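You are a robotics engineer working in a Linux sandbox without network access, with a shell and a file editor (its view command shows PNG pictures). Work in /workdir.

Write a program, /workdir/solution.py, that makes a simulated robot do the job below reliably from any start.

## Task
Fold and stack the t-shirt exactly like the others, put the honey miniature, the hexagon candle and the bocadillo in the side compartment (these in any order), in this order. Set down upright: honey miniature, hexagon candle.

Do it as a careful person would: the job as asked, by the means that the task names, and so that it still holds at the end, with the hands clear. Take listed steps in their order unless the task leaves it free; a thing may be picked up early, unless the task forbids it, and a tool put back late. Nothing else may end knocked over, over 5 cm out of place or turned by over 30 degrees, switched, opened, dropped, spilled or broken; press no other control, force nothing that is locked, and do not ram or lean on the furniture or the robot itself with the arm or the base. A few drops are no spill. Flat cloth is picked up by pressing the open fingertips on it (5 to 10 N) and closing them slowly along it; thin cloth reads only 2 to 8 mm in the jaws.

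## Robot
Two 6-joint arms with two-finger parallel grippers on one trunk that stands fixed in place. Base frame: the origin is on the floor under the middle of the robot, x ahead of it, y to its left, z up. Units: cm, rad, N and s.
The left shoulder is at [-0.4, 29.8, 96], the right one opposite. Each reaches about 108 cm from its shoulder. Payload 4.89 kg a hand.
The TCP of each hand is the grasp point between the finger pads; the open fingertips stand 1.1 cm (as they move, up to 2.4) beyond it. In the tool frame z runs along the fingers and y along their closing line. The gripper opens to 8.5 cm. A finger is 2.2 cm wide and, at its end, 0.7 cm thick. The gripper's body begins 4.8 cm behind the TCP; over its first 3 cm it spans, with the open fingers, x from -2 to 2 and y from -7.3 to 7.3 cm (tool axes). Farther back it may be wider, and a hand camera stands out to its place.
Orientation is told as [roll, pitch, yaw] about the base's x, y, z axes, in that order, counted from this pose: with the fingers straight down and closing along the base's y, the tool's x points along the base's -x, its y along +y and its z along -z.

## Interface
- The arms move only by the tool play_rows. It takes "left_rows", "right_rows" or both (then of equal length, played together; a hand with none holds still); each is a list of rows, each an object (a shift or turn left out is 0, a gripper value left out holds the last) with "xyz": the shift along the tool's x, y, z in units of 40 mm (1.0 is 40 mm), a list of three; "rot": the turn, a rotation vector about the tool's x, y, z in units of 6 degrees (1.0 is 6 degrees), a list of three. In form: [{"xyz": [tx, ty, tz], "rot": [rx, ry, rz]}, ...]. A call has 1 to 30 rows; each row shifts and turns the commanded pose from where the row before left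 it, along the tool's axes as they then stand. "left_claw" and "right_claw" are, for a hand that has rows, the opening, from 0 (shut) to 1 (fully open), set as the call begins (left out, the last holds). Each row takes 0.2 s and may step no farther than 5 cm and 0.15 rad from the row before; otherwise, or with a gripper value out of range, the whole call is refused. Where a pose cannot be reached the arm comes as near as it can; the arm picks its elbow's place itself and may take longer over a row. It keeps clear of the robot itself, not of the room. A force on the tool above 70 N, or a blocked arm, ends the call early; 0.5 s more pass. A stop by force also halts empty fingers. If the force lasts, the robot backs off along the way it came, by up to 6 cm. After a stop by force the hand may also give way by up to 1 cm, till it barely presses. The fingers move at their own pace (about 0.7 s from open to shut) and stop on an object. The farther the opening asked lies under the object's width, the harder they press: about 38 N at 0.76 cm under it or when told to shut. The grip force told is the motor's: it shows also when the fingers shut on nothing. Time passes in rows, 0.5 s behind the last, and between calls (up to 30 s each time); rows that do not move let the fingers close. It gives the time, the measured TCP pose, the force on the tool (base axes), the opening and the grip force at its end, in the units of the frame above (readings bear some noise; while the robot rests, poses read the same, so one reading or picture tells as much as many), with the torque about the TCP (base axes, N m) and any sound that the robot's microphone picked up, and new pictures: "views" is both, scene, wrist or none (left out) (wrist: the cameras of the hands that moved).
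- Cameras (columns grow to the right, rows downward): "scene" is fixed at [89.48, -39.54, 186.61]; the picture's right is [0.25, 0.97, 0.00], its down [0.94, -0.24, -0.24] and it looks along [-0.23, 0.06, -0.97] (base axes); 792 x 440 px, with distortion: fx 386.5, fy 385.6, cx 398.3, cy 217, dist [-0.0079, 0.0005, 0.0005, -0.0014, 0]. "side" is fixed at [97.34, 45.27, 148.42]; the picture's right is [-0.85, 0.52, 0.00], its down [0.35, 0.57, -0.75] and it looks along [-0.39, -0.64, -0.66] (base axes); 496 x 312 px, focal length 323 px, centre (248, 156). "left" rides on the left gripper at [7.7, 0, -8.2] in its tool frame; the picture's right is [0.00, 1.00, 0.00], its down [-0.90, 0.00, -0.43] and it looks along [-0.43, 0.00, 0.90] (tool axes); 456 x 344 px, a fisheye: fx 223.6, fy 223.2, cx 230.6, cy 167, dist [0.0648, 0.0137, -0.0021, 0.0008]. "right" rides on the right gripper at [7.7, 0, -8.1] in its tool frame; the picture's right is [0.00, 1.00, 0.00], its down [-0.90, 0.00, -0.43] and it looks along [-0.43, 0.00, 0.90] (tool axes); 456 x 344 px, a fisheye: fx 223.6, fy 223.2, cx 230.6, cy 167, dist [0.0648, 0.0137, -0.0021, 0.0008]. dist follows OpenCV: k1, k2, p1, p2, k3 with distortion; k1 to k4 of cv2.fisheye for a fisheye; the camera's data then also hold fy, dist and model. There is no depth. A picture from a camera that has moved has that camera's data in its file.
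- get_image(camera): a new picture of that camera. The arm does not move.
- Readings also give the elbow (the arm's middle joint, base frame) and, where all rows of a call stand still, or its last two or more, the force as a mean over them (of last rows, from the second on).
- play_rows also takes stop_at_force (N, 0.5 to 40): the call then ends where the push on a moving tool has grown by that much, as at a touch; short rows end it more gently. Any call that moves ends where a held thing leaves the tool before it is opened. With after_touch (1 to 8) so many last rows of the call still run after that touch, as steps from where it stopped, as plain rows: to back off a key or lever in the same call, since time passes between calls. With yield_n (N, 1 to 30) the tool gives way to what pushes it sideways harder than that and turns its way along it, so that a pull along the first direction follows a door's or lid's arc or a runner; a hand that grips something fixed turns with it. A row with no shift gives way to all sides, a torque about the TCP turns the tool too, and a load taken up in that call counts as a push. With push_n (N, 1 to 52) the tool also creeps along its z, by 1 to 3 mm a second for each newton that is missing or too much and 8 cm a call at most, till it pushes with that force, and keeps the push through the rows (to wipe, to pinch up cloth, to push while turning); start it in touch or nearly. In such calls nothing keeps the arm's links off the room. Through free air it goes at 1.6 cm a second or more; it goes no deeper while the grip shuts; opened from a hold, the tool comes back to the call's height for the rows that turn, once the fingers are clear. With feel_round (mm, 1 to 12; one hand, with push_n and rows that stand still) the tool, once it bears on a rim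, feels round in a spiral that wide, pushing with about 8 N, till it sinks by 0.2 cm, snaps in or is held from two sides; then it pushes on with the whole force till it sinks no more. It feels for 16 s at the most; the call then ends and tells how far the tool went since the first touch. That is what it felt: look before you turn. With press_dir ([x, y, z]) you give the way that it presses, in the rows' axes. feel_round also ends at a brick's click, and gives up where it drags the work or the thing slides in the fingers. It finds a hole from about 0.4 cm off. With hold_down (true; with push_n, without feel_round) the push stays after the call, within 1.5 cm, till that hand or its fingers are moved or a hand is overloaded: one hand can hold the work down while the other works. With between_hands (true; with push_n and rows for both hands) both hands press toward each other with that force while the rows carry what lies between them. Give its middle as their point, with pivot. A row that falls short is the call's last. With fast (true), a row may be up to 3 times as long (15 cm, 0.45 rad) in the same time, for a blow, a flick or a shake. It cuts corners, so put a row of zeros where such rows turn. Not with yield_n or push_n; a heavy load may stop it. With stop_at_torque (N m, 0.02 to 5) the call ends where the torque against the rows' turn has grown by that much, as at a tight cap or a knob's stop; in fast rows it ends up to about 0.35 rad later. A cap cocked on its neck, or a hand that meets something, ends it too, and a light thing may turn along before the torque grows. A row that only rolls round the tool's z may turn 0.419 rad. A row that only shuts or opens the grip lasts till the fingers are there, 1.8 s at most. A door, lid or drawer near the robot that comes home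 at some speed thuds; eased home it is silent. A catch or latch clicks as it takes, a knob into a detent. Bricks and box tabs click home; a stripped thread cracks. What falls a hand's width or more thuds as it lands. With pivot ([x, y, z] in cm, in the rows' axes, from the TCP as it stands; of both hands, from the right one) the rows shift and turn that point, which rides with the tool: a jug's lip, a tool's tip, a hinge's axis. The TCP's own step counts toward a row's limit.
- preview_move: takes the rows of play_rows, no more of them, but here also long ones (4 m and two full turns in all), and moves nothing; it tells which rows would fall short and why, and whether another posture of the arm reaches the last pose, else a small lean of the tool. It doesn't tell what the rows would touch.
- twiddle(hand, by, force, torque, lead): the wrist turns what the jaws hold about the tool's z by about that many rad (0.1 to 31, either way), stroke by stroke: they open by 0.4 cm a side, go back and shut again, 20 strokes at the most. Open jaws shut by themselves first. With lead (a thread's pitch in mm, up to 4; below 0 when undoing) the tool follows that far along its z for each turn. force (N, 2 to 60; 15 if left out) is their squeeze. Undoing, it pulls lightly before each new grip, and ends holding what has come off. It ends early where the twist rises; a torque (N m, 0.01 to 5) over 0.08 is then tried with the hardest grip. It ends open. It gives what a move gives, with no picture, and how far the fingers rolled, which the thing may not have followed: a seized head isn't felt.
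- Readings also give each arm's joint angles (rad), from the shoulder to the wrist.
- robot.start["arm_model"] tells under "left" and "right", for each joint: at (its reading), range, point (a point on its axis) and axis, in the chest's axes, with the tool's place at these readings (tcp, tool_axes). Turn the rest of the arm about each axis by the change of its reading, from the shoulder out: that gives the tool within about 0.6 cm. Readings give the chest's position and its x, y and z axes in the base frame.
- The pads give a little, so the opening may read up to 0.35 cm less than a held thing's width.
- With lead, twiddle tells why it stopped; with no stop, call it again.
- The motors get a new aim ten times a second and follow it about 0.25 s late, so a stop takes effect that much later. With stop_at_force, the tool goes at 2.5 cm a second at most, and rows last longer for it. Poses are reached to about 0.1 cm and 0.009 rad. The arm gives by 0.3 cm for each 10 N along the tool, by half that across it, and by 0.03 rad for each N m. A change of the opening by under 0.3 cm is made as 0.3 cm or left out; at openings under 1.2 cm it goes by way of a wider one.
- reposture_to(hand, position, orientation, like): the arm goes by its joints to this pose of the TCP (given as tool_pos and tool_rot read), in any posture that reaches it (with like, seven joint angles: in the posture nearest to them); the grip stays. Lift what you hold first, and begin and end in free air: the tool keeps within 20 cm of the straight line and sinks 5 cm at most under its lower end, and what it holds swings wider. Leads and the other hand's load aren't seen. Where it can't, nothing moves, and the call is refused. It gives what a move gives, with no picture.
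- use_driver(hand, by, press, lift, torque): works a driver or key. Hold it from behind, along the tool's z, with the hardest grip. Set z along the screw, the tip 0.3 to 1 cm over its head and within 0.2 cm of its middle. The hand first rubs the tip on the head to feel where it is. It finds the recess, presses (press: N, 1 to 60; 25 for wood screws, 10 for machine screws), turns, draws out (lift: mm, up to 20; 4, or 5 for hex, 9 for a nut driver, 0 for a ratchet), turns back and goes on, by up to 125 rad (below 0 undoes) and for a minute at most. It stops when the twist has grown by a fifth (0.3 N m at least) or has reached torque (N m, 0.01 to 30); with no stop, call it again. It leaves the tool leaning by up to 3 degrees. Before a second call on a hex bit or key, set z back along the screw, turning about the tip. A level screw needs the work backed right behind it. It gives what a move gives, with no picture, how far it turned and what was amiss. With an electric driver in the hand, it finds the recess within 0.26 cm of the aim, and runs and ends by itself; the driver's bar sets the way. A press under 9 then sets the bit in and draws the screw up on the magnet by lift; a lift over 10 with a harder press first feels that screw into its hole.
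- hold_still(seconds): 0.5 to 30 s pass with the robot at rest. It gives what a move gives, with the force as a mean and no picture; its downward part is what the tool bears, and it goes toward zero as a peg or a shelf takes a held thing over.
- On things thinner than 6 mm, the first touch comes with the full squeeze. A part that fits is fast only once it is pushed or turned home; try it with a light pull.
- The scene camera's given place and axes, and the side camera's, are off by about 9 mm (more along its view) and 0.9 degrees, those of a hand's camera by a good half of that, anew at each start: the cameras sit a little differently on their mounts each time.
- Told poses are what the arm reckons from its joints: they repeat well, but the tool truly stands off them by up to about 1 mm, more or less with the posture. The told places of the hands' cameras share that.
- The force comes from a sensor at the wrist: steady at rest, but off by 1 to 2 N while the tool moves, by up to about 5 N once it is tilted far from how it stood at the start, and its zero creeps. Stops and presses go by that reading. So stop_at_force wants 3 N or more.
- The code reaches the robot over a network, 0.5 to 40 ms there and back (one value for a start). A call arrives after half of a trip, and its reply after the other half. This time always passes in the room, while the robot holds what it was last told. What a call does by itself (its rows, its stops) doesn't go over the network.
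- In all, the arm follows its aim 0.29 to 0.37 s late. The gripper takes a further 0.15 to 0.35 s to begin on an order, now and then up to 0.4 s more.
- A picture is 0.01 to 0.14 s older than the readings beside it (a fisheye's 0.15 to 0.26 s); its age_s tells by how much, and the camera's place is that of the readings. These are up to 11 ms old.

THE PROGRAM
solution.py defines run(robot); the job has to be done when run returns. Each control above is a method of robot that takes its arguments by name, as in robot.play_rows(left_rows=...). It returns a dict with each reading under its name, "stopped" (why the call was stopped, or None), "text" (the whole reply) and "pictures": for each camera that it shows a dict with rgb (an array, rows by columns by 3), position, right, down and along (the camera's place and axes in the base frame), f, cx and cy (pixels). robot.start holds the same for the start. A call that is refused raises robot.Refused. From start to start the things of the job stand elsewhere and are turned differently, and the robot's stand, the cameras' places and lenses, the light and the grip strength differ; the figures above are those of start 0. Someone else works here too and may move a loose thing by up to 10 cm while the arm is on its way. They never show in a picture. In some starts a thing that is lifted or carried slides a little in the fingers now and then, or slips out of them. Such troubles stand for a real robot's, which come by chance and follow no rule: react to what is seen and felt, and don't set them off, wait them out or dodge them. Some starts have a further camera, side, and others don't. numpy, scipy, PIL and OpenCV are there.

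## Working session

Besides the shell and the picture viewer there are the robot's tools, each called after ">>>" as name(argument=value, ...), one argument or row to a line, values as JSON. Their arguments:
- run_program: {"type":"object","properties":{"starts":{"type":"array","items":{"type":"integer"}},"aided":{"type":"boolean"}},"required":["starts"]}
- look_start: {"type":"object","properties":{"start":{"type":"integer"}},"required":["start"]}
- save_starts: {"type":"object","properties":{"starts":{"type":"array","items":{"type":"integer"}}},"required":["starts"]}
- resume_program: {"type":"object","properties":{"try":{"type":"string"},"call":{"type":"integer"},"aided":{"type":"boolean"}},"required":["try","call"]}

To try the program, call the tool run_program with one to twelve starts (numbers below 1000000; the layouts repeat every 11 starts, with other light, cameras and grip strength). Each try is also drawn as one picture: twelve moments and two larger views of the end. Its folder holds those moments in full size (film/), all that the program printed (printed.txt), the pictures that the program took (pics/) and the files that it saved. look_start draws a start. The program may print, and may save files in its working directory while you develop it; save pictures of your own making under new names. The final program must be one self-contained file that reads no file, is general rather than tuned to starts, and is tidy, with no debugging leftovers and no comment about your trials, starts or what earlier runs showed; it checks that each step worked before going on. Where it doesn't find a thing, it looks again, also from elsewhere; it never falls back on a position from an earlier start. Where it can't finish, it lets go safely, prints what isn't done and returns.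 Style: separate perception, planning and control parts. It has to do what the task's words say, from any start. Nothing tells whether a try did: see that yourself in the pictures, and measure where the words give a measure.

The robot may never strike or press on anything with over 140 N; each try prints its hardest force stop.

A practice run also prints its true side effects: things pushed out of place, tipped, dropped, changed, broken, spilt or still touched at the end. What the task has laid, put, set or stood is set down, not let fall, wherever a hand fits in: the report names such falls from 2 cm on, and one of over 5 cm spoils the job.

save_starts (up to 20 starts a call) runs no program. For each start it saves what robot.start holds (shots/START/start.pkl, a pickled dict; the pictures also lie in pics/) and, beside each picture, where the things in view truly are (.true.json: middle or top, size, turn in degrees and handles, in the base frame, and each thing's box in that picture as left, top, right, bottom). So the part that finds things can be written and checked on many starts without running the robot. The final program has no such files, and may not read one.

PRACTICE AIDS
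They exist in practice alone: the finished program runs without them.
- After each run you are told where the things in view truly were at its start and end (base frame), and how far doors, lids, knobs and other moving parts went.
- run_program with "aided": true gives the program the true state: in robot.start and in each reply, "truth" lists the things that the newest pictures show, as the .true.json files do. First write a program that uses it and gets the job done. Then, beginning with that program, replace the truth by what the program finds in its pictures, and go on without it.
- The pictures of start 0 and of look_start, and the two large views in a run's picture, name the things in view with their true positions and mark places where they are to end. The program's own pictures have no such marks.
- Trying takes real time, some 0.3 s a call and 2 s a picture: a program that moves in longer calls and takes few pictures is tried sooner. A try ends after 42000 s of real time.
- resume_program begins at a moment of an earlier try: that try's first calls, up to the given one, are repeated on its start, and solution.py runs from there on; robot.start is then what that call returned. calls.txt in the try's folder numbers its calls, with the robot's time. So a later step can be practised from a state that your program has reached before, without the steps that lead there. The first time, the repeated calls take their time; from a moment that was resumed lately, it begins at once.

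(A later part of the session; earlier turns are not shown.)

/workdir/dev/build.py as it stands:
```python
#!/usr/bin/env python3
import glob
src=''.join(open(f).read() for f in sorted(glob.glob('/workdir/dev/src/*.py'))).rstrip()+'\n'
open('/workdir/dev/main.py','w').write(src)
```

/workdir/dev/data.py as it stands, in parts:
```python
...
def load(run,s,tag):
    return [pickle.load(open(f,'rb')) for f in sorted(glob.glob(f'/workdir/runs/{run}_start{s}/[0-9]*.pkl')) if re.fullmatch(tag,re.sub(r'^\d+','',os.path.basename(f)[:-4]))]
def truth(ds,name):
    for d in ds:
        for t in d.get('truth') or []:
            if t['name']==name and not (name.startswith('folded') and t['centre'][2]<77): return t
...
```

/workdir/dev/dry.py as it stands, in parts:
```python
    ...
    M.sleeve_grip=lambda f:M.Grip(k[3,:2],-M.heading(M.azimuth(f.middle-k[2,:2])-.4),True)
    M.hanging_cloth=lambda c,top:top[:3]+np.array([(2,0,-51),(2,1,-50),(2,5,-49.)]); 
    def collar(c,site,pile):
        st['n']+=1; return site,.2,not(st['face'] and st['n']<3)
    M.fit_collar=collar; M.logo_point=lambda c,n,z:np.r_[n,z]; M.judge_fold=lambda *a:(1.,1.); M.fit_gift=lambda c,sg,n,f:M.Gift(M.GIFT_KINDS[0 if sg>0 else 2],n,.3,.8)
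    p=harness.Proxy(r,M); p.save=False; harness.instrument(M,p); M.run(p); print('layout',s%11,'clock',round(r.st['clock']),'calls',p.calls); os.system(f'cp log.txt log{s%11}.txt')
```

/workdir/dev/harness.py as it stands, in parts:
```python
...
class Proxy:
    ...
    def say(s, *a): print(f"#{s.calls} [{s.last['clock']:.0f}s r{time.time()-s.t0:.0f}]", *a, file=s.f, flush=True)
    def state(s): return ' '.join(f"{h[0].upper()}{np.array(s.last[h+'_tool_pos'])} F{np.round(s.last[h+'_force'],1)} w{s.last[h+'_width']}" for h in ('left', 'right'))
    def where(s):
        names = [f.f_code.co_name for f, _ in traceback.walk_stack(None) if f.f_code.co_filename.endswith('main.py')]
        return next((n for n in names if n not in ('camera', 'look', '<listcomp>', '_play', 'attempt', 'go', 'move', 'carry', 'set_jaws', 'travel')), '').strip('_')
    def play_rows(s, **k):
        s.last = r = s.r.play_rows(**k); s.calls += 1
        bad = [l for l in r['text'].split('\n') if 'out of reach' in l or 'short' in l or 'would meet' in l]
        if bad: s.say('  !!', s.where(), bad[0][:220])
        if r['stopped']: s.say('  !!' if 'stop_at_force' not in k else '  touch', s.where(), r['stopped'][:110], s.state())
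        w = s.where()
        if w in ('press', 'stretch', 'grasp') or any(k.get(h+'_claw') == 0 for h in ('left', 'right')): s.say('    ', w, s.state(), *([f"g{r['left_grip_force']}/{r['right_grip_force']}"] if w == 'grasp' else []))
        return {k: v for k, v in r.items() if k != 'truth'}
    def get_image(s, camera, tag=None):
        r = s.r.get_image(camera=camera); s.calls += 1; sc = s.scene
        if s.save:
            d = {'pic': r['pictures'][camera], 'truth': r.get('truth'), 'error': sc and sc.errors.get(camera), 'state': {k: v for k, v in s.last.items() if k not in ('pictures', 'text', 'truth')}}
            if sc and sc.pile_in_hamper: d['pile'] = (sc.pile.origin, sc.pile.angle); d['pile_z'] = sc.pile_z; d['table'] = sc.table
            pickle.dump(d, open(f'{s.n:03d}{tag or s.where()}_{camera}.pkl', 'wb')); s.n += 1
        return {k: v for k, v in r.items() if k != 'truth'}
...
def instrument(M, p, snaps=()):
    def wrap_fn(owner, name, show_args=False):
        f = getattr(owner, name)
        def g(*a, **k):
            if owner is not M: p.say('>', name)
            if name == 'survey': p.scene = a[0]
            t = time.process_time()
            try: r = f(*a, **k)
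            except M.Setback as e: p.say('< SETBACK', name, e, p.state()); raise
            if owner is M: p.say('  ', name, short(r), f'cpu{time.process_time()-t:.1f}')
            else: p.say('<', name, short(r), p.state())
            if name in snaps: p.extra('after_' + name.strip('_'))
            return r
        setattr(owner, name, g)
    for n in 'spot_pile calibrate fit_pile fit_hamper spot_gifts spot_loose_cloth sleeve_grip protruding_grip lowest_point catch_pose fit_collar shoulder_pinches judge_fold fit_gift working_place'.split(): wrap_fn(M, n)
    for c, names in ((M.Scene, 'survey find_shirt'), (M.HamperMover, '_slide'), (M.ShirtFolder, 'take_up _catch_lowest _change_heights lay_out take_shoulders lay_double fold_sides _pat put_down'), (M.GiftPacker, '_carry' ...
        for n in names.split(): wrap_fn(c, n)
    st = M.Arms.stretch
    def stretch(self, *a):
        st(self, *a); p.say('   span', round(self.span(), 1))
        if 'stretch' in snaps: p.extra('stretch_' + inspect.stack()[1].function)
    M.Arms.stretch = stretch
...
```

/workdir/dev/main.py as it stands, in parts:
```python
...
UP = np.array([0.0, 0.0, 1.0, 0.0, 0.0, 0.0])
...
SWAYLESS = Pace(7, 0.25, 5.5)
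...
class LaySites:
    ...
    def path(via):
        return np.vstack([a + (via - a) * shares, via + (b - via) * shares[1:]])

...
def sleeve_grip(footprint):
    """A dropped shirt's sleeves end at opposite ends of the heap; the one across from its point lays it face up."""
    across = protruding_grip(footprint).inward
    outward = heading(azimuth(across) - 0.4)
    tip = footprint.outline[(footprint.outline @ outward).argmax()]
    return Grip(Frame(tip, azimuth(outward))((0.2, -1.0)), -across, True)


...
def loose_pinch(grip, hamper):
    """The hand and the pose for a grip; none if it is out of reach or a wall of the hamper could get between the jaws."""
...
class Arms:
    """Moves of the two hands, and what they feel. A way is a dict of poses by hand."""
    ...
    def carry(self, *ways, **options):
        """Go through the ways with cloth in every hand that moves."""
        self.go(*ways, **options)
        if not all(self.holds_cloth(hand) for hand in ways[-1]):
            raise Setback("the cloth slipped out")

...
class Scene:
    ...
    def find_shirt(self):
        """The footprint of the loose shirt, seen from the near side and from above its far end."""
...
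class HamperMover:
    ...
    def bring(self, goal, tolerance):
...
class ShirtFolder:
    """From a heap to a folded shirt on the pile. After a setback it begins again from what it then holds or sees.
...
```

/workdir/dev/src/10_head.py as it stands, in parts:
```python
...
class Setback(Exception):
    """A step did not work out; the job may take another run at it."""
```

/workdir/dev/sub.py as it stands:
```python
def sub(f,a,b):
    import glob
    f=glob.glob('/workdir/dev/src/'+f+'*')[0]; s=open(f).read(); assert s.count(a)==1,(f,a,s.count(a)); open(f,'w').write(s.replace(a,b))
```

```bash
cd /workdir/dev; cat > e3.py <<'E'
from sub import sub
sub('85','if self.working_place is not None:','if self.working_place is not None and holder != self.mover.HAND:')
E
python e3.py; python build.py
python - <<'E'
s=open('harness.py').read()
s=s.replace("'take_up _catch_lowest _change_heights lay_out take_shoulders lay_double fold_sides _pat put_down'","'take_up _catch_lowest _change_hands lay_out check_lay take_shoulders lay_double fold_sides _pat check_fold put_down'")
s=s.replace("sleeve_grip protruding_grip","sleeve_grip protruding_grip loose_pinch")
s=s.replace("""        s.last = r = s.r.play_rows(**k); s.calls += 1
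""","""        try: s.last = r = s.r.play_rows(**k); s.calls += 1
        except s.Refused as e: s.say('  !! REFUSED', s.where(), str(e)[:150]); raise
""")
s=s.replace("    def get_image(s,","""    def hold_still(s, **k):
        s.last = r = s.r.hold_still(**k); s.calls += 1; s.say('   hold', s.state()); return {k: v for k, v in r.items() if k != 'truth'}
    def get_image(s,""")
open('harness.py','w').write(s)
s=open('dry.py').read()
s=s.replace("M.hanging_cloth=lambda c,top:top[:3]+np.array([(2,0,-51),(2,1,-50),(2,5,-49.)]); ","""def hc(c,top):
        st['h']=st.get('h',0)+1; L=(38 if mode=='short' and st['h']<3 else 49 if st['h']==1 else 45); return top[:3]+np.array([(2,0,-L),(2,1,1-L),(2,5,2.-L)])
    M.hanging_cloth=hc""")
s=s.replace("return site,.2,not(st['face'] and st['n']<3)","return site,(.6 if mode in('bad','flip') and st['n']<3 else .2),not((st['face'] or mode=='flip') and st['n']<3)")
s=s.replace("M.judge_fold=lambda *a:(1.,1.);","M.judge_fold=lambda *a:(3. if mode=='untidy' and st['n']<2 else 1.,1.);")
open('dry.py','w').write(s)
E
cat fake.py | head -60; for m in up down bad flip short untidy; do echo == $m; python dry.py $m 2>&1 | grep -v "^Done\|Setback with the shirt: it does not lie face up\|fold is not neat\|cannot be pinched" | tr '\n' ';' | cut -c1-900; echo; grep -h '!!' /tmp/dry/log?*.txt | cut -c1-170 | head -8; done
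```

```text
"""kinematic stand-in robot to catch errors before a slow run"""
import pickle, json, sys, os, numpy as np
from mot import *
class Refused(Exception): pass
class Fake:
    Refused = Refused
    def __init__(s, n):
        s.start = pickle.load(open(f'/workdir/shots/{n}/start.pkl', 'rb')); s.st = dict(s.start)
        s.start['truth'] = s.truth = [t for c in ('scene', 'side') for t in json.load(open(f'/workdir/shots/{n}/pics/000_{c}.true.json'))['things']]
        s.P = {h: (np.array(s.st[h+'_tool_pos']), Rot.from_euler('xyz', s.st[h+'_tool_rot']).as_matrix() @ R0) for h in HANDS}
    def reply(s):
        for h in HANDS: s.st[h+'_tool_pos'] = s.P[h][0]; s.st[h+'_tool_rot'] = Rot.from_matrix(s.P[h][1] @ R0).as_euler('xyz')
        return dict(s.st, truth=s.truth)
    def play_rows(s, **k):
        s.st['text'] = ''; s.st['stopped'] = None; m = 3 if k.get('fast') else 1
        for h in HANDS:
            if h+'_claw' in k: s.st[h+'_width'] = max(0.2, k[h+'_claw']*8.5); assert 0 <= k[h+'_claw'] <= 1
            rows = k.get(h+'_rows', []); assert len(rows) <= 30
            for r in rows:
                p, R = s.P[h]; d = np.array(r.get('xyz', [0, 0, 0]))*4; w = np.array(r.get('rot', [0, 0, 0]))*np.radians(6)
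                assert np.linalg.norm(d) <= 5*m and np.linalg.norm(w) <= .15*m, (d, w)
                s.P[h] = p + R @ d, R @ Rot.from_rotvec(w).as_matrix()
                P = from_tcp(s.P[h][0], Rot.from_matrix(s.P[h][1] @ R0).as_euler('xyz'), 0); a = arm(h, P)
                if a[0] < 0 or abs(a[1]) > 3 or a[2] < 83: print('   REACH', h, P, np.round(a, 1).tolist())
                if 'stop_at_force' in k and P[2] <= 74.5: s.st['stopped'] = 'force'; break
        s.st['clock'] += 0.5 + 0.2*max(len(k.get(h+'_rows', [])) for h in HANDS)
        return s.reply()
    def get_image(s, camera): return s.reply()
== up
Traceback (most recent call last):;  File "/workdir/dev/dry.py", line 27, in <module>;    p=harness.Proxy(r,M); p.save=False; harness.instrument(M,p); M.run(p); print('layout',s%11,'clock',round(r.st['clock']),'calls',p.calls); os.system(f'cp log.txt log{s%11}.txt');                                                                 ~~~~~^^^;  File "/workdir/dev/main.py", line 1606, in run;    folded = worked(folder.fold);  File "/workdir/dev/main.py", line 1595, in worked;    return step();  File "/workdir/dev/main.py", line 1230, in fold;    holder = self.take_up();  File "/workdir/dev/harness.py", line 49, in g;    try: r = f(*a, **k);             ~^^^^^^^^^;  File "/workdir/dev/main.py", line 1260, in take_up;    arms.carry(*({holder: p} for p in [start + UP * 12, above] * (start[2] < 120) + [top - UP * 8, top]), pace=SWAYLESS);                                      ~~~~~~~~~~~~~~~~~~~~~

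== down
Traceback (most recent call last):;  File "/workdir/dev/dry.py", line 27, in <module>;    p=harness.Proxy(r,M); p.save=False; harness.instrument(M,p); M.run(p); print('layout',s%11,'clock',round(r.st['clock']),'calls',p.calls); os.system(f'cp log.txt log{s%11}.txt');                                                                 ~~~~~^^^;  File "/workdir/dev/main.py", line 1606, in run;    folded = worked(folder.fold);  File "/workdir/dev/main.py", line 1595, in worked;    return step();  File "/workdir/dev/main.py", line 1230, in fold;    holder = self.take_up();  File "/workdir/dev/harness.py", line 49, in g;    try: r = f(*a, **k);             ~^^^^^^^^^;  File "/workdir/dev/main.py", line 1260, in take_up;    arms.carry(*({holder: p} for p in [start + UP * 12, above] * (start[2] < 120) + [top - UP * 8, top]), pace=SWAYLESS);                                      ~~~~~~~~~~~~~~~~~~~~~

== bad
Traceback (most recent call last):;  File "/workdir/dev/dry.py", line 27, in <module>;    p=harness.Proxy(r,M); p.save=False; harness.instrument(M,p); M.run(p); print('layout',s%11,'clock',round(r.st['clock']),'calls',p.calls); os.system(f'cp log.txt log{s%11}.txt');                                                                 ~~~~~^^^;  File "/workdir/dev/main.py", line 1606, in run;    folded = worked(folder.fold);  File "/workdir/dev/main.py", line 1595, in worked;    return step();  File "/workdir/dev/main.py", line 1230, in fold;    holder = self.take_up();  File "/workdir/dev/harness.py", line 49, in g;    try: r = f(*a, **k);             ~^^^^^^^^^;  File "/workdir/dev/main.py", line 1260, in take_up;    arms.carry(*({holder: p} for p in [start + UP * 12, above] * (start[2] < 120) + [top - UP * 8, top]), pace=SWAYLESS);                                      ~~~~~~~~~~~~~~~~~~~~~

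== flip
Traceback (most recent call last):;  File "/workdir/dev/dry.py", line 27, in <module>;    p=harness.Proxy(r,M); p.save=False; harness.instrument(M,p); M.run(p); print('layout',s%11,'clock',round(r.st['clock']),'calls',p.calls); os.system(f'cp log.txt log{s%11}.txt');                                                                 ~~~~~^^^;  File "/workdir/dev/main.py", line 1606, in run;    folded = worked(folder.fold);  File "/workdir/dev/main.py", line 1595, in worked;    return step();  File "/workdir/dev/main.py", line 1230, in fold;    holder = self.take_up();  File "/workdir/dev/harness.py", line 49, in g;    try: r = f(*a, **k);             ~^^^^^^^^^;  File "/workdir/dev/main.py", line 1260, in take_up;    arms.carry(*({holder: p} for p in [start + UP * 12, above] * (start[2] < 120) + [top - UP * 8, top]), pace=SWAYLESS);                                      ~~~~~~~~~~~~~~~~~~~~~

== short
Traceback (most recent call last):;  File "/workdir/dev/dry.py", line 27, in <module>;    p=harness.Proxy(r,M); p.save=False; harness.instrument(M,p); M.run(p); print('layout',s%11,'clock',round(r.st['clock']),'calls',p.calls); os.system(f'cp log.txt log{s%11}.txt');                                                                 ~~~~~^^^;  File "/workdir/dev/main.py", line 1606, in run;    folded = worked(folder.fold);  File "/workdir/dev/main.py", line 1595, in worked;    return step();  File "/workdir/dev/main.py", line 1230, in fold;    holder = self.take_up();  File "/workdir/dev/harness.py", line 49, in g;    try: r = f(*a, **k);             ~^^^^^^^^^;  File "/workdir/dev/main.py", line 1260, in take_up;    arms.carry(*({holder: p} for p in [start + UP * 12, above] * (start[2] < 120) + [top - UP * 8, top]), pace=SWAYLESS);                                      ~~~~~~~~~~~~~~~~~~~~~

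== untidy
Traceback (most recent call last):;  File "/workdir/dev/dry.py", line 27, in <module>;    p=harness.Proxy(r,M); p.save=False; harness.instrument(M,p); M.run(p); print('layout',s%11,'clock',round(r.st['clock']),'calls',p.calls); os.system(f'cp log.txt log{s%11}.txt');                                                                 ~~~~~^^^;  File "/workdir/dev/main.py", line 1606, in run;    folded = worked(folder.fold);  File "/workdir/dev/main.py", line 1595, in worked;    return step();  File "/workdir/dev/main.py", line 1230, in fold;    holder = self.take_up();  File "/workdir/dev/harness.py", line 49, in g;    try: r = f(*a, **k);             ~^^^^^^^^^;  File "/workdir/dev/main.py", line 1260, in take_up;    arms.carry(*({holder: p} for p in [start + UP * 12, above] * (start[2] < 120) + [top - UP * 8, top]), pace=SWAYLESS);                                      ~~~~~~~~~~~~~~~~~~~~~
```

```bash
cd /workdir/dev; cat > e3.py <<'E'
from sub import sub
sub('85','''        arms.carry(*({holder: p} for p in [start + UP * 12, above] * (start[2] < 120) + [top - UP * 8, top]), pace=SWAYLESS)
''','''        lift = [start + UP * 12, above] if start[2] < 120 else []
        arms.carry(*({holder: p} for p in lift + [top - UP * 8, top]), pace=SWAYLESS)
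''')
E
python e3.py; python build.py; cat > dryall.sh <<'E'
for m in ${@:-up down bad flip short untidy}; do ( python dry.py $m > /tmp/dry_$m.txt 2>&1 ) & done; wait
for m in ${@:-up down bad flip short untidy}; do echo == $m; grep -v "^Done\|Setback with the shirt: it does not lie face up\|fold is not neat\|cannot be pinched" /tmp/dry_$m.txt | sed 's/layout //; s/ clock /:/; s/ calls.*//' | tr '\n' ';' | cut -c1-1200; echo; done
E
bash dryall.sh
```

```text
== up
/workdir/dev/harness.py:22: UserWarning: Gimbal lock detected. Setting third angle to zero since it is not possible to uniquely determine all angles.;  try: s.last = r = s.r.play_rows(**k); s.calls += 1;/workdir/dev/dry.py:11: UserWarning: Gimbal lock detected. Setting third angle to zero since it is not possible to uniquely determine all angles.;  out=old(**kw);0:207;1:207;2:252;3:206;4:205;5:205;6:206;7:207;8:206;9:205;10:207;

== down
/workdir/dev/harness.py:22: UserWarning: Gimbal lock detected. Setting third angle to zero since it is not possible to uniquely determine all angles.;  try: s.last = r = s.r.play_rows(**k); s.calls += 1;/workdir/dev/dry.py:11: UserWarning: Gimbal lock detected. Setting third angle to zero since it is not possible to uniquely determine all angles.;  out=old(**kw);0:279;1:279;2:323;3:278;4:277;5:278;6:278;7:279;8:279;9:278;10:279;

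== bad
/workdir/dev/harness.py:22: UserWarning: Gimbal lock detected. Setting third angle to zero since it is not possible to uniquely determine all angles.;  try: s.last = r = s.r.play_rows(**k); s.calls += 1;/workdir/dev/dry.py:11: UserWarning: Gimbal lock detected. Setting third angle to zero since it is not possible to uniquely determine all angles.;  out=old(**kw);0:240;1:241;2:285;3:240;4:238;5:239;6:239;7:239;8:240;9:239;10:239;

== flip
/workdir/dev/harness.py:22: UserWarning: Gimbal lock detected. Setting third angle to zero since it is not possible to uniquely determine all angles.;  try: s.last = r = s.r.play_rows(**k); s.calls += 1;/workdir/dev/dry.py:11: UserWarning: Gimbal lock detected. Setting third angle to zero since it is not possible to uniquely determine all angles.;  out=old(**kw);0:277;1:278;2:332;3:276;4:275;5:275;6:276;7:276;8:287;9:276;10:276;

== short
/workdir/dev/harness.py:22: UserWarning: Gimbal lock detected. Setting third angle to zero since it is not possible to uniquely determine all angles.;  try: s.last = r = s.r.play_rows(**k); s.calls += 1;/workdir/dev/dry.py:11: UserWarning: Gimbal lock detected. Setting third angle to zero since it is not possible to uniquely determine all angles.;  out=old(**kw);0:234;1:234;2:279;3:234;4:232;5:232;6:233;7:233;8:233;9:233;10:233;

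== untidy
/workdir/dev/harness.py:22: UserWarning: Gimbal lock detected. Setting third angle to zero since it is not possible to uniquely determine all angles.;  try: s.last = r = s.r.play_rows(**k); s.calls += 1;/workdir/dev/dry.py:11: UserWarning: Gimbal lock detected. Setting third angle to zero since it is not possible to uniquely determine all angles.;  out=old(**kw);0:335;1:336;2:380;3:334;4:333;5:333;6:334;7:335;8:336;9:333;10:335;
```

```bash
cd /workdir/dev; cat > tweak.py <<'E'
import inspect, numpy as np
SNAPS = ('stretch',)
def limit(M, p, latest):
    f = M.ShirtFolder.take_up
    def take_up(self):
        if p.last['clock'] > latest: raise M.Setback('dev limit')
        return f(self)
    M.ShirtFolder.take_up = take_up
def after_stretch(M, caller, action):
    st = M.Arms.stretch
    def stretch(self, *a):
        st(self, *a)
        if any(f.function == caller for f in inspect.stack()[:4]): action(self)
    M.Arms.stretch = stretch
def once(f):
    done = []
    def g(*a):
        if not done: done.append(1); f(*a)
    return g
def gift_only(M, p, hover=True):
    def fold(self):
        if hover:
            hand, q = M.loose_pinch(M.sleeve_grip(self.scene.find_shirt()), self.scene.hamper)
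            self.arms.go({hand: q + M.UP * 14}, {hand: q + M.UP * 9}, pace=M.BRISK, jaws=4); p.get_image(hand, 'hover')
        if self.working_place is not None: self.mover.bring(self.working_place, 2.5)
        self.on_pile = True; return True
    M.ShirtFolder.fold = fold
def apply(M, start, p):
    if start >= 1000: gift_only(M, p); return
E
cat ../solution.py; cat trk.py
```

```text
import sys, os, re
sys.path.insert(0, '/workdir/dev')
def run(robot):
    import harness
    m = re.search(r'start(\d+)', os.getcwd())
    harness.run(robot, int(m.group(1)) if m else 0)
import sys; from data import *
run,name=sys.argv[1:3]
for s in sys.argv[3:]:
    last=None; out=s
    for f in sorted(glob.glob(f'/workdir/runs/{run}_start{s}/[0-9]*.pkl')):
        t=truth([pickle.load(open(f,'rb'))],name)
        if t:
            p=np.r_[t.get('centre',t.get('top'))[:2],t['yaw']/10]
            if last is not None and np.abs(p-last).max()>.25: out+=f' | {lf}->{os.path.basename(f)[:-4]} {p-last}'
            last=p; lf=os.path.basename(f)[:-4]
    print(out)
```

>>> run_program(
  starts=[1001,1002,1003,1004,1005,1006,1007,1008,1009,1010,1011,1012],
  aided=true,
)

```text
start 1001: the program ran to its end; ended at 131 s after 101 calls; force stops 0; side effects: none; picture: runs/016_start1001/film.png
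truly, at the start (base frame, cm): yellow t-shirt middle [86.6, -64.5, 77.7], its own corners (two of the hem, then the upper outer ends) [[89.2, -62.2, 74.7], [85.8, -63.0, 74.6], [76.7, -61.2, 74.6], [94.3, -71.0, 75.0]], the middle of its top edge [84.5, -68.8, 74.7], 20% lying open; honey miniature middle [53.6, -21.0, 78.1], turned -67.0 degrees; side compartment top [58.3, 8.3, 75.1], turned 142.0 degrees; hexagon candle middle [56.5, -27.7, 77.8], turned -67.0 degrees; bocadillo middle [59.6, -34.9, 76.6], turned -67.0 degrees; folded yellow t-shirt middle [72.1, -2.6, 78.2], turned 142.0 degrees; gift hamper middle [68.3, 0.4, 76.3], turned 142.0 degrees; folded yellow t-shirt middle [72.2, -3.3, 76.1], turned 141.0 degrees; gift board middle [56.7, -28.1, 74.9], turned -67.0 degrees
truly, at the end (base frame, cm): yellow t-shirt middle [86.6, -64.5, 77.7], its own corners (two of the hem, then the upper outer ends) [[89.2, -62.2, 74.7], [85.8, -63.0, 74.6], [76.7, -61.2, 74.6], [94.3, -71.0, 75.0]], the middle of its top edge [84.5, -68.8, 74.7], 20% lying open; honey miniature middle [63.2, 14.6, 77.9], turned -127.0 degrees; side compartment top [58.3, 8.3, 75.1], turned 142.0 degrees; hexagon candle middle [58.2, 8.1, 77.6], turned 51.0 degrees; bocadillo middle [53.0, 1.6, 76.4], turned 52.0 degrees
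Done.

start 1002: the program ran to its end; ended at 133 s after 101 calls; force stops 0; side effects: none; picture: runs/016_start1002/film.png
truly, at the start (base frame, cm): yellow t-shirt middle [95.1, -68.1, 77.7], its own corners (two of the hem, then the upper outer ends) [[97.3, -65.3, 74.7], [94.1, -66.7, 74.6], [84.8, -66.6, 74.6], [103.9, -73.1, 75.0]], the middle of its top edge [93.8, -72.7, 74.7], 19% lying open; honey miniature middle [57.5, -40.2, 78.1], turned 137.0 degrees; side compartment top [54.6, 1.3, 75.1], turned 120.0 degrees; hexagon candle middle [52.1, -35.3, 77.8], turned 137.0 degrees; bocadillo middle [46.3, -29.9, 76.6], turned 137.0 degrees; folded yellow t-shirt middle [63.5, -13.9, 78.2], turned 121.0 degrees; gift hamper middle [61.1, -9.7, 76.3], turned 120.0 degrees; folded yellow t-shirt middle [63.1, -13.7, 76.1], turned 120.0 degrees; gift board middle [51.8, -34.9, 74.9], turned 137.0 degrees
truly, at the end (base frame, cm): yellow t-shirt middle [95.1, -68.1, 77.7], its own corners (two of the hem, then the upper outer ends) [[97.3, -65.3, 74.7], [94.1, -66.7, 74.6], [84.8, -66.6, 74.6], [103.9, -73.1, 75.0]], the middle of its top edge [93.8, -72.7, 74.7], 19% lying open; honey miniature middle [47.3, -2.9, 77.9], turned 134.0 degrees; side compartment top [54.6, 1.3, 75.1], turned 120.0 degrees; hexagon candle middle [54.6, 1.3, 77.6], turned -151.0 degrees; bocadillo middle [61.7, 5.5, 76.4], turned -150.0 degrees
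Done.

start 1003: the program ran to its end; ended at 187 s after 125 calls; force stops 0; side effects: none; picture: runs/016_start1003/film.png
truly, at the start (base frame, cm): yellow t-shirt middle [77.2, -4.7, 77.7], its own corners (two of the hem, then the upper outer ends) [[80.7, -4.3, 74.7], [77.5, -3.0, 74.6], [71.2, 3.8, 74.6], [79.7, -14.6, 75.0]], the middle of its top edge [73.0, -6.9, 74.7], 19% lying open; honey miniature middle [73.7, 45.1, 78.1], turned 86.0 degrees; side compartment top [97.6, 70.1, 75.1], turned 86.0 degrees; hexagon candle middle [74.2, 52.4, 77.8], turned 86.0 degrees; bocadillo middle [74.7, 60.3, 76.6], turned 86.0 degrees; gift board middle [74.2, 52.9, 74.9], turned 86.0 degrees
truly, at the end (base frame, cm): yellow t-shirt middle [74.4, -11.8, 77.4], its own corners (two of the hem, then the upper outer ends) [[77.5, -11.9, 74.6], [74.3, -9.7, 74.6], [68.6, -2.5, 74.6], [77.8, -20.1, 74.6]], the middle of its top edge [69.6, -13.0, 74.6], 20% lying open; honey miniature middle [88.4, 70.9, 77.9], turned -7.0 degrees; side compartment top [97.0, 70.0, 75.1], turned 86.0 degrees; hexagon candle middle [96.4, 70.5, 77.6], turned -2.0 degrees; bocadillo middle [104.7, 69.0, 76.4], turned -16.0 degrees
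Done.

start 1004: the program ran to its end; ended at 153 s after 117 calls; force stops 0; side effects: none; picture: runs/016_start1004/film.png
truly, at the start (base frame, cm): yellow t-shirt middle [82.4, -68.9, 77.7], its own corners (two of the hem, then the upper outer ends) [[84.9, -66.4, 74.7], [81.6, -67.3, 74.6], [72.4, -65.7, 74.6], [90.3, -75.2, 75.0]], the middle of its top edge [80.4, -73.2, 74.7], 19% lying open; honey miniature middle [43.4, -29.7, 78.1], turned -45.0 degrees; side compartment top [46.5, 2.8, 75.1], turned 145.0 degrees; hexagon candle middle [48.6, -34.9, 77.8], turned -45.0 degrees; bocadillo middle [54.2, -40.4, 76.6], turned -45.0 degrees; folded yellow t-shirt middle [61.0, -7.1, 78.2], turned 146.0 degrees; gift hamper middle [57.0, -4.4, 76.3], turned 145.0 degrees; folded yellow t-shirt middle [61.2, -7.8, 76.1], turned 145.0 degrees; gift board middle [49.0, -35.2, 74.9], turned -45.0 degrees
truly, at the end (base frame, cm): yellow t-shirt middle [82.4, -68.9, 77.7], its own corners (two of the hem, then the upper outer ends) [[84.9, -66.4, 74.7], [81.6, -67.3, 74.6], [72.4, -65.7, 74.6], [90.3, -75.2, 75.0]], the middle of its top edge [80.4, -73.2, 74.7], 19% lying open; honey miniature middle [51.1, 9.3, 77.9], turned 56.0 degrees; side compartment top [46.5, 2.8, 75.1], turned 145.0 degrees; hexagon candle middle [46.4, 2.6, 77.6], turned 55.0 degrees; bocadillo middle [41.7, -4.3, 76.4], turned 55.0 degrees
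Setback with a gift: stopped in row 6 (right hand): the held thing left the tool; the commanded pose is now the measured one
Done.

start 1005: the program ran to its end; ended at 127 s after 101 calls; force stops 0; side effects: none; picture: runs/016_start1005/film.png
truly, at the start (base frame, cm): yellow t-shirt middle [89.9, -82.7, 77.7], its own corners (two of the hem, then the upper outer ends) [[92.7, -80.4, 74.7], [89.2, -81.1, 74.6], [80.2, -78.8, 74.6], [97.3, -89.6, 75.0]], the middle of its top edge [87.6, -86.8, 74.7], 19% lying open; honey miniature middle [51.3, -40.7, 78.1], turned 156.0 degrees; side compartment top [44.4, -5.0, 75.1], turned 142.0 degrees; hexagon candle middle [44.6, -37.7, 77.8], turned 156.0 degrees; bocadillo middle [37.4, -34.5, 76.6], turned 156.0 degrees; gift board middle [44.1, -37.5, 74.9], turned 156.0 degrees; folded yellow t-shirt middle [58.4, -15.7, 78.2], turned 143.0 degrees; gift hamper middle [54.5, -12.8, 76.3], turned 142.0 degrees; folded yellow t-shirt middle [58.5, -16.5, 76.1], turned 142.0 degrees
truly, at the end (base frame, cm): yellow t-shirt middle [89.9, -82.7, 77.7], its own corners (two of the hem, then the upper outer ends) [[92.7, -80.4, 74.7], [89.2, -81.1, 74.6], [80.2, -78.8, 74.6], [97.3, -89.6, 75.0]], the middle of its top edge [87.6, -86.8, 74.7], 19% lying open; honey miniature middle [39.2, -11.4, 77.9], turned 141.0 degrees; side compartment top [44.4, -5.0, 75.1], turned 142.0 degrees; hexagon candle middle [44.3, -5.0, 77.6], turned -128.0 degrees; bocadillo middle [49.3, 1.7, 76.4], turned -128.0 degrees
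Done.

start 1006: the program ran to its end; ended at 127 s after 101 calls; force stops 0; side effects: none; picture: runs/016_start1006/film.png
truly, at the start (base frame, cm): yellow t-shirt middle [91.8, -69.5, 77.7], its own corners (two of the hem, then the upper outer ends) [[94.5, -67.2, 74.7], [91.0, -67.9, 74.6], [82.0, -65.8, 74.6], [99.3, -76.2, 75.0]], the middle of its top edge [89.6, -73.7, 74.7], 19% lying open; honey miniature middle [49.8, -36.1, 78.1], turned 140.0 degrees; side compartment top [47.2, -3.6, 75.1], turned 150.0 degrees; hexagon candle middle [44.2, -31.5, 77.8], turned 140.0 degrees; bocadillo middle [38.1, -26.4, 76.6], turned 140.0 degrees; folded yellow t-shirt middle [62.5, -12.3, 78.2], turned 150.0 degrees; gift hamper middle [58.3, -10.0, 76.3], turned 150.0 degrees; folded yellow t-shirt middle [62.6, -12.9, 76.1], turned 150.0 degrees; gift board middle [43.8, -31.2, 74.9], turned 140.0 degrees
truly, at the end (base frame, cm): yellow t-shirt middle [91.8, -69.5, 77.7], its own corners (two of the hem, then the upper outer ends) [[94.5, -67.2, 74.7], [91.0, -67.9, 74.6], [82.0, -65.8, 74.6], [99.3, -76.2, 75.0]], the middle of its top edge [89.6, -73.7, 74.7], 19% lying open; honey miniature middle [43.0, -11.1, 77.9], turned 140.0 degrees; side compartment top [47.2, -3.6, 75.1], turned 150.0 degrees; hexagon candle middle [47.0, -4.0, 77.6], turned -120.0 degrees; bocadillo middle [51.1, 3.2, 76.4], turned -120.0 degrees
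Done.

start 1007: the program ran to its end; ended at 130 s after 101 calls; force stops 0; side effects: none; picture: runs/016_start1007/film.png
truly, at the start (base frame, cm): yellow t-shirt middle [95.2, -59.1, 77.7], its own corners (two of the hem, then the upper outer ends) [[98.2, -57.3, 74.7], [94.7, -57.5, 74.6], [86.1, -54.0, 74.6], [101.6, -67.0, 75.0]], the middle of its top edge [92.4, -62.9, 74.7], 19% lying open; honey miniature middle [54.6, -25.8, 78.1], turned 144.0 degrees; side compartment top [54.7, 8.9, 75.1], turned 125.0 degrees; hexagon candle middle [48.7, -21.5, 77.8], turned 144.0 degrees; bocadillo middle [42.4, -16.8, 76.6], turned 144.0 degrees; folded yellow t-shirt middle [64.8, -5.5, 78.2], turned 125.0 degrees; gift board middle [48.3, -21.2, 74.9], turned 144.0 degrees; gift hamper middle [62.0, -1.6, 76.3], turned 125.0 degrees; folded yellow t-shirt middle [64.2, -5.2, 76.1], turned 124.0 degrees
truly, at the end (base frame, cm): yellow t-shirt middle [95.2, -59.1, 77.7], its own corners (two of the hem, then the upper outer ends) [[98.2, -57.3, 74.7], [94.7, -57.5, 74.6], [86.1, -54.0, 74.6], [101.6, -67.0, 75.0]], the middle of its top edge [92.4, -62.9, 74.7], 19% lying open; honey miniature middle [47.9, 4.1, 77.9], turned 148.0 degrees; side compartment top [54.7, 8.9, 75.1], turned 125.0 degrees; hexagon candle middle [54.7, 8.8, 77.6], turned -145.0 degrees; bocadillo middle [61.5, 13.5, 76.4], turned -146.0 degrees
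Done.

start 1008: the program ran to its end; ended at 127 s after 101 calls; force stops 0; side effects: none; picture: runs/016_start1008/film.png
truly, at the start (base frame, cm): yellow t-shirt middle [91.1, -76.5, 77.7], its own corners (two of the hem, then the upper outer ends) [[93.5, -74.0, 74.7], [90.2, -75.1, 74.6], [81.0, -74.0, 74.6], [99.3, -82.4, 75.0]], the middle of its top edge [89.4, -81.0, 74.7], 19% lying open; honey miniature middle [43.2, -30.6, 78.1], turned -46.0 degrees; side compartment top [60.2, -2.5, 75.1], turned 113.0 degrees; hexagon candle middle [48.3, -35.8, 77.8], turned -46.0 degrees; bocadillo middle [53.8, -41.4, 76.6], turned -46.0 degrees; folded yellow t-shirt middle [67.1, -18.8, 78.2], turned 113.0 degrees; gift hamper middle [65.2, -14.4, 76.3], turned 113.0 degrees; folded yellow t-shirt middle [67.1, -19.0, 76.1], turned 112.0 degrees; gift board middle [48.6, -36.2, 74.9], turned -46.0 degrees
truly, at the end (base frame, cm): yellow t-shirt middle [91.1, -76.5, 77.7], its own corners (two of the hem, then the upper outer ends) [[93.5, -74.0, 74.7], [90.2, -75.1, 74.6], [81.0, -74.0, 74.6], [99.3, -82.4, 75.0]], the middle of its top edge [89.4, -81.0, 74.7], 19% lying open; honey miniature middle [67.9, 0.8, 77.9], turned 22.0 degrees; side compartment top [60.2, -2.5, 75.1], turned 113.0 degrees; hexagon candle middle [60.3, -2.2, 77.6], turned 22.0 degrees; bocadillo middle [52.6, -5.5, 76.4], turned 22.0 degrees
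Done.

start 1009: the program ran to its end; ended at 130 s after 101 calls; force stops 0; side effects: none; picture: runs/016_start1009/film.png
truly, at the start (base frame, cm): yellow t-shirt middle [88.8, -81.0, 77.7], its own corners (two of the hem, then the upper outer ends) [[89.8, -77.6, 74.7], [87.3, -80.1, 74.6], [78.6, -83.3, 74.6], [98.8, -82.4, 75.0]], the middle of its top edge [89.3, -85.7, 74.7], 19% lying open; honey miniature middle [38.6, -35.8, 78.1], turned 117.0 degrees; side compartment top [56.9, -7.0, 75.1], turned 124.0 degrees; hexagon candle middle [35.3, -29.3, 77.8], turned 117.0 degrees; bocadillo middle [31.7, -22.3, 76.6], turned 117.0 degrees; gift hamper middle [64.0, -17.7, 76.3], turned 124.0 degrees; folded yellow t-shirt middle [66.7, -21.7, 78.2], turned 124.0 degrees; folded yellow t-shirt middle [66.1, -21.4, 76.1], turned 123.0 degrees
truly, at the end (base frame, cm): yellow t-shirt middle [88.8, -81.0, 77.7], its own corners (two of the hem, then the upper outer ends) [[89.8, -77.6, 74.7], [87.3, -80.1, 74.6], [78.6, -83.3, 74.6], [98.8, -82.4, 75.0]], the middle of its top edge [89.3, -85.7, 74.7], 19% lying open; honey miniature middle [49.9, -11.7, 77.9], turned 128.0 degrees; side compartment top [56.9, -7.0, 75.1], turned 124.0 degrees; hexagon candle middle [56.7, -7.2, 77.6], turned -147.0 degrees; bocadillo middle [63.9, -2.6, 76.4], turned 33.0 degrees
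Done.

start 1010: the program ran to its end; ended at 151 s after 117 calls; force stops 0; side effects: none; picture: runs/016_start1010/film.png
truly, at the start (base frame, cm): yellow t-shirt middle [86.4, -62.8, 77.7], its own corners (two of the hem, then the upper outer ends) [[89.0, -60.5, 74.7], [85.6, -61.2, 74.6], [76.5, -59.2, 74.6], [93.9, -69.5, 75.0]], the middle of its top edge [84.2, -67.0, 74.7], 20% lying open; honey miniature middle [59.5, -38.9, 78.1], turned 135.0 degrees; side compartment top [52.8, -1.6, 75.1], turned 141.0 degrees; hexagon candle middle [54.3, -33.8, 77.8], turned 135.0 degrees; bocadillo middle [48.7, -28.2, 76.6], turned 135.0 degrees; folded yellow t-shirt middle [66.5, -12.7, 78.2], turned 141.0 degrees; gift hamper middle [62.7, -9.7, 76.3], turned 141.0 degrees; folded yellow t-shirt middle [66.5, -13.4, 76.1], turned 140.0 degrees; gift board middle [54.0, -33.4, 74.9], turned 135.0 degrees
truly, at the end (base frame, cm): yellow t-shirt middle [86.4, -62.8, 77.7], its own corners (two of the hem, then the upper outer ends) [[89.0, -60.5, 74.7], [85.6, -61.2, 74.6], [76.5, -59.2, 74.6], [93.9, -69.5, 75.0]], the middle of its top edge [84.2, -67.0, 74.7], 20% lying open; honey miniature middle [47.5, -8.0, 77.9], turned 142.0 degrees; side compartment top [52.9, -1.4, 75.1], turned 140.0 degrees; hexagon candle middle [52.8, -1.5, 77.6], turned -129.0 degrees; bocadillo middle [58.0, 4.9, 76.4], turned -129.0 degrees
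Setback with a gift: stopped in row 10 (right hand): the held thing left the tool; the commanded pose is now the measured one
Done.

start 1011: the program ran to its end; ended at 130 s after 101 calls; force stops 0; side effects: none; picture: runs/016_start1011/film.png
truly, at the start (base frame, cm): yellow t-shirt middle [96.4, -67.8, 77.7], its own corners (two of the hem, then the upper outer ends) [[99.4, -66.0, 74.7], [95.9, -66.2, 74.6], [87.3, -62.8, 74.6], [102.9, -75.6, 75.0]], the middle of its top edge [93.6, -71.6, 74.7], 20% lying open; honey miniature middle [45.2, -28.2, 78.1], turned -14.0 degrees; side compartment top [66.3, 3.9, 75.1], turned 129.0 degrees; hexagon candle middle [52.3, -29.9, 77.8], turned -14.0 degrees; bocadillo middle [60.0, -31.8, 76.6], turned -14.0 degrees; gift board middle [52.8, -30.1, 74.9], turned -14.0 degrees; gift hamper middle [74.3, -6.1, 76.3], turned 129.0 degrees; folded yellow t-shirt middle [77.4, -9.9, 78.2], turned 129.0 degrees; folded yellow t-shirt middle [76.8, -9.7, 76.1], turned 128.0 degrees
truly, at the end (base frame, cm): yellow t-shirt middle [96.4, -67.8, 77.7], its own corners (two of the hem, then the upper outer ends) [[99.4, -66.0, 74.7], [95.9, -66.2, 74.6], [87.3, -62.8, 74.6], [102.9, -75.6, 75.0]], the middle of its top edge [93.6, -71.6, 74.7], 20% lying open; honey miniature middle [72.8, 9.0, 77.9], turned 11.0 degrees; side compartment top [66.3, 3.9, 75.1], turned 129.0 degrees; hexagon candle middle [66.4, 3.9, 77.6], turned 39.0 degrees; bocadillo middle [59.7, -1.3, 76.4], turned 39.0 degrees
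Done.

start 1012: the program ran to its end; ended at 131 s after 101 calls; force stops 0; side effects: none; picture: runs/016_start1012/film.png
truly, at the start (base frame, cm): yellow t-shirt middle [86.6, -64.5, 77.7], its own corners (two of the hem, then the upper outer ends) [[89.2, -62.2, 74.7], [85.8, -63.0, 74.6], [76.7, -61.2, 74.6], [94.3, -71.0, 75.0]], the middle of its top edge [84.5, -68.8, 74.7], 20% lying open; honey miniature middle [53.6, -21.0, 78.1], turned -67.0 degrees; side compartment top [58.3, 8.3, 75.1], turned 142.0 degrees; hexagon candle middle [56.5, -27.7, 77.8], turned -67.0 degrees; bocadillo middle [59.6, -34.9, 76.6], turned -67.0 degrees; folded yellow t-shirt middle [72.1, -2.6, 78.2], turned 142.0 degrees; gift hamper middle [68.3, 0.4, 76.3], turned 142.0 degrees; folded yellow t-shirt middle [72.2, -3.3, 76.1], turned 141.0 degrees; gift board middle [56.7, -28.1, 74.9], turned -67.0 degrees
truly, at the end (base frame, cm): yellow t-shirt middle [86.6, -64.5, 77.7], its own corners (two of the hem, then the upper outer ends) [[89.2, -62.2, 74.7], [85.8, -63.0, 74.6], [76.7, -61.2, 74.6], [94.3, -71.0, 75.0]], the middle of its top edge [84.5, -68.8, 74.7], 20% lying open; honey miniature middle [63.3, 14.5, 77.9], turned -124.0 degrees; side compartment top [58.3, 8.3, 75.1], turned 142.0 degrees; hexagon candle middle [58.2, 7.9, 77.6], turned 52.0 degrees; bocadillo middle [53.0, 1.2, 76.4], turned 52.0 degrees
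Done.
```

```bash
cd /workdir/dev; cat > moved.py <<'E'
"""things that moved while no hand was near"""
import sys; from data import *
for run in sys.argv[1:]:
  for dd in sorted(glob.glob(f'/workdir/runs/{run}_start*')):
    s=dd.split('start')[-1]; last={}; out=''
    for f in sorted(glob.glob(dd+'/[0-9]*.pkl')):
        d=pickle.load(open(f,'rb')); comp=truth([d],'side compartment')
        for t in d.get('truth') or []:
            n=t['name']
            if n in('honey miniature','hexagon candle','bocadillo','gift board','gift hamper'):
                p=np.array(t['centre'])
                if n in last and np.linalg.norm(p-last[n])>.8 and not (n[:4]!='gift' and comp and np.hypot(*(p[:2]-comp['top'][:2]))<10 and t.get('tilt',0)<5) and not (n=='gift hamper' and int(s)%11==2): out+=f" | {os.path.basename(f)[:-4]} {n} {last[n]}->{p} tilt {t.get('tilt')}"
                last[n]=p
    if out: print(s,out)
E
python moved.py 014 015 016; grep -B6 -A10 "left the tool" ../runs/016_start1004/log.txt ../runs/016_start1010/log.txt -h | cut -c1-200
```

```text
222  | 059after_slide_scene gift board [74.2 52.9 74.9]->[77.5 80.2 74.9] tilt 0
223  | 043stretch_fold_sides_scene gift hamper [57.  -4.4 76.3]->[60.9 -7.7 76.3] tilt 0
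224  | 043stretch_fold_sides_scene gift hamper [ 54.5 -12.8  76.3]->[ 58.7 -16.3  76.3] tilt 0
225  | 044stretch_fold_sides_scene gift hamper [ 58.3 -10.   76.3]->[ 63.3 -13.1  76.3] tilt 0
226  | 055inspect_right honey miniature [ 54.6 -25.8  78.1]->[47.8  4.  77.9] tilt 0
228  | 043stretch_fold_sides_scene gift hamper [ 64.  -17.7  76.3]->[ 64.6 -18.7  76.3] tilt 0
229  | 043stretch_fold_sides_scene gift hamper [62.7 -9.7 76.3]->[ 63.6 -10.4  76.3] tilt 0
230  | 055inspect_right bocadillo [ 60.  -31.8  76.6]->[59.7 -1.6 76.4] tilt 0
330  | 054pack_right honey miniature [ 53.6 -21.   78.1]->[ 52.1 -13.3  77.3] tilt 0
1004  | 039pack_right bocadillo [ 54.2 -40.4  76.6]->[ 52.2 -36.7  76.6] tilt 0
1010  | 037pack_right hexagon candle [ 54.3 -33.8  77.8]->[ 43.8 -17.8  77. ] tilt 0
#83 [110s r233]   touch touch_down stopped in row 8 (right hand): the force on the tool changed by as much as was asked; the commanded pose now l L[ 34.91  61.98 114.47] F[ 0.3 -0.1  0.4] w8.52 R[46.4
#85 [112s r236] < _carry None L[ 34.91  61.98 114.47] F[-0.1 -0.3 -0.1] w8.52 R[46.43  2.63 90.87] F[ 0.  -0.1 -0.4] w5.16
#87 [114s r240]    fit_gift (hexag [46.42  2.46] -0.116 0.892) cpu0.0
#89 [117s r245]    fit_gift (bocad [ 54.28 -40.51] -0.766 0.844) cpu0.1
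#89 [117s r245] > _carry
#92 [122s r253]      grasp L[ 34.91  61.98 114.47] F[ 0.3 -0.4  0.2] w8.52 R[ 54.17 -40.59  77.93] F[ 0.3 -0.7  0.6] w3.4 g0.0/21.7
#93 [124s r257]   !! carry stopped in row 6 (right hand): the held thing left the tool; the commanded pose is now the measured one L[ 34.91  61.99 114.47] F[ 0.3 -0.3  0.2] w8.52 R[ 47.16 -28.5   81.8
#93 [124s r257] < SETBACK _carry stopped in row 6 (right hand): the held thing left the tool; the commanded pose is now the measured one L[ 34.91  61.99 114.47] F[ 0.3 -0.3  0.2] w8.52 R[ 47.16 -28.5 
#97 [128s r265]    fit_hamper (F(56.9,-4.6,235.5) 0.0782) cpu0.0
#103 [134s r278]    spot_gifts ((-1 [ 52.31 -36.79])) cpu0.1
#105 [136s r283]    fit_gift (bocad [ 52.28 -36.73] -0.491 0.812) cpu0.1
#105 [136s r283] > _carry
#108 [141s r292]      grasp L[ 34.91  61.98 114.47] F[ 0.9 -0.2 -0.6] w8.52 R[ 52.29 -36.76  78.  ] F[0.4 0.  0. ] w3.4 g0.0/21.7
#110 [146s r306]   touch touch_down stopped in row 8 (right hand): the force on the tool changed by as much as was asked; the commanded pose now l L[ 34.92  61.98 114.47] F[ 0.9 -0.3 -0.8] w8.52 R[41.
#112 [149s r312] < _carry None L[ 34.91  61.97 114.47] F[ 0.4 -0.2 -0.6] w8.52 R[41.76 -4.25 89.83] F[ 0.3  0.2 -0.9] w4.92
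#114 [151s r317]    fit_gift (bocad [41.8  -4.38] 0.968 0.753) cpu0.1
#117 [153s r323] end
--
#72 [92s r199]   touch touch_down stopped in row 8 (right hand): the force on the tool changed by as much as was asked; the commanded pose now l L[ 34.94  62.03 114.41] F[-0.3 -0.1  1.1] w8.52 R[57.86
#74 [95s r206] < _carry None L[ 34.94  62.03 114.41] F[-0.8 -0.4  1.2] w8.52 R[57.89  4.82 89.79] F[-0.1  0.2 -0.6] w4.91
#76 [96s r211]    fit_gift (bocad [57.84  4.81] 0.881 0.569) cpu0.1
#78 [99s r217]    fit_gift (hexag [ 54.2  -33.83] 0.289 0.929) cpu0.0
#78 [99s r217] > _carry
#81 [104s r227]      grasp L[ 34.94  62.03 114.41] F[ 0.  -0.5  1. ] w8.52 R[ 54.18 -33.88  79.13] F[0.1 0.3 0. ] w3.64 g0.0/16.8
#82 [106s r232]   !! carry stopped in row 10 (right hand): the held thing left the tool; the commanded pose is now the measured one L[ 34.94  62.04 114.41] F[-0.5  0.1  0.4] w8.52 R[47.78 -8.9  83.09]
#82 [106s r232] < SETBACK _carry stopped in row 10 (right hand): the held thing left the tool; the commanded pose is now the measured one L[ 34.94  62.04 114.41] F[-0.5  0.1  0.4] w8.52 R[47.78 -8.9  
#86 [111s r241]    fit_hamper (F(62.5,-9.6,230.8) 0.0785) cpu0.0
#92 [117s r254]    spot_gifts ((1 [ 44.01 -18.66]) (1 [ 59.56 -39.06])) cpu0.1
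#94 [119s r259]    fit_gift (hexag [ 43.59 -17.88] -0.332 0.99) cpu0.0
#94 [119s r259] > _carry
#97 [124s r268]      grasp L[ 34.92  62.02 114.41] F[-0.8  0.5  1.4] w8.52 R[ 43.59 -17.86  79.18] F[ 0.   0.2 -0.1] w3.64 g0.0/20.4
#99 [128s r275]   touch touch_down stopped in row 4 (right hand): the force on the tool changed by as much as was asked; the commanded pose now l L[ 34.92  62.02 114.41] F[-1.2  0.6  0.9] w8.52 R[52.6
#101 [130s r280] < _carry None L[ 34.92  62.02 114.41] F[-1.1  0.6  1. ] w8.52 R[52.65 -1.64 91.77] F[-0.1  0.3 -0.5] w5.16
#103 [132s r284]    fit_gift (hexag [52.63 -1.68] -0.13 0.942) cpu0.0
#105 [134s r288]    fit_gift (honey [ 59.43 -38.95] 0 0.888) cpu0.0
#105 [134s r288] > _carry
```

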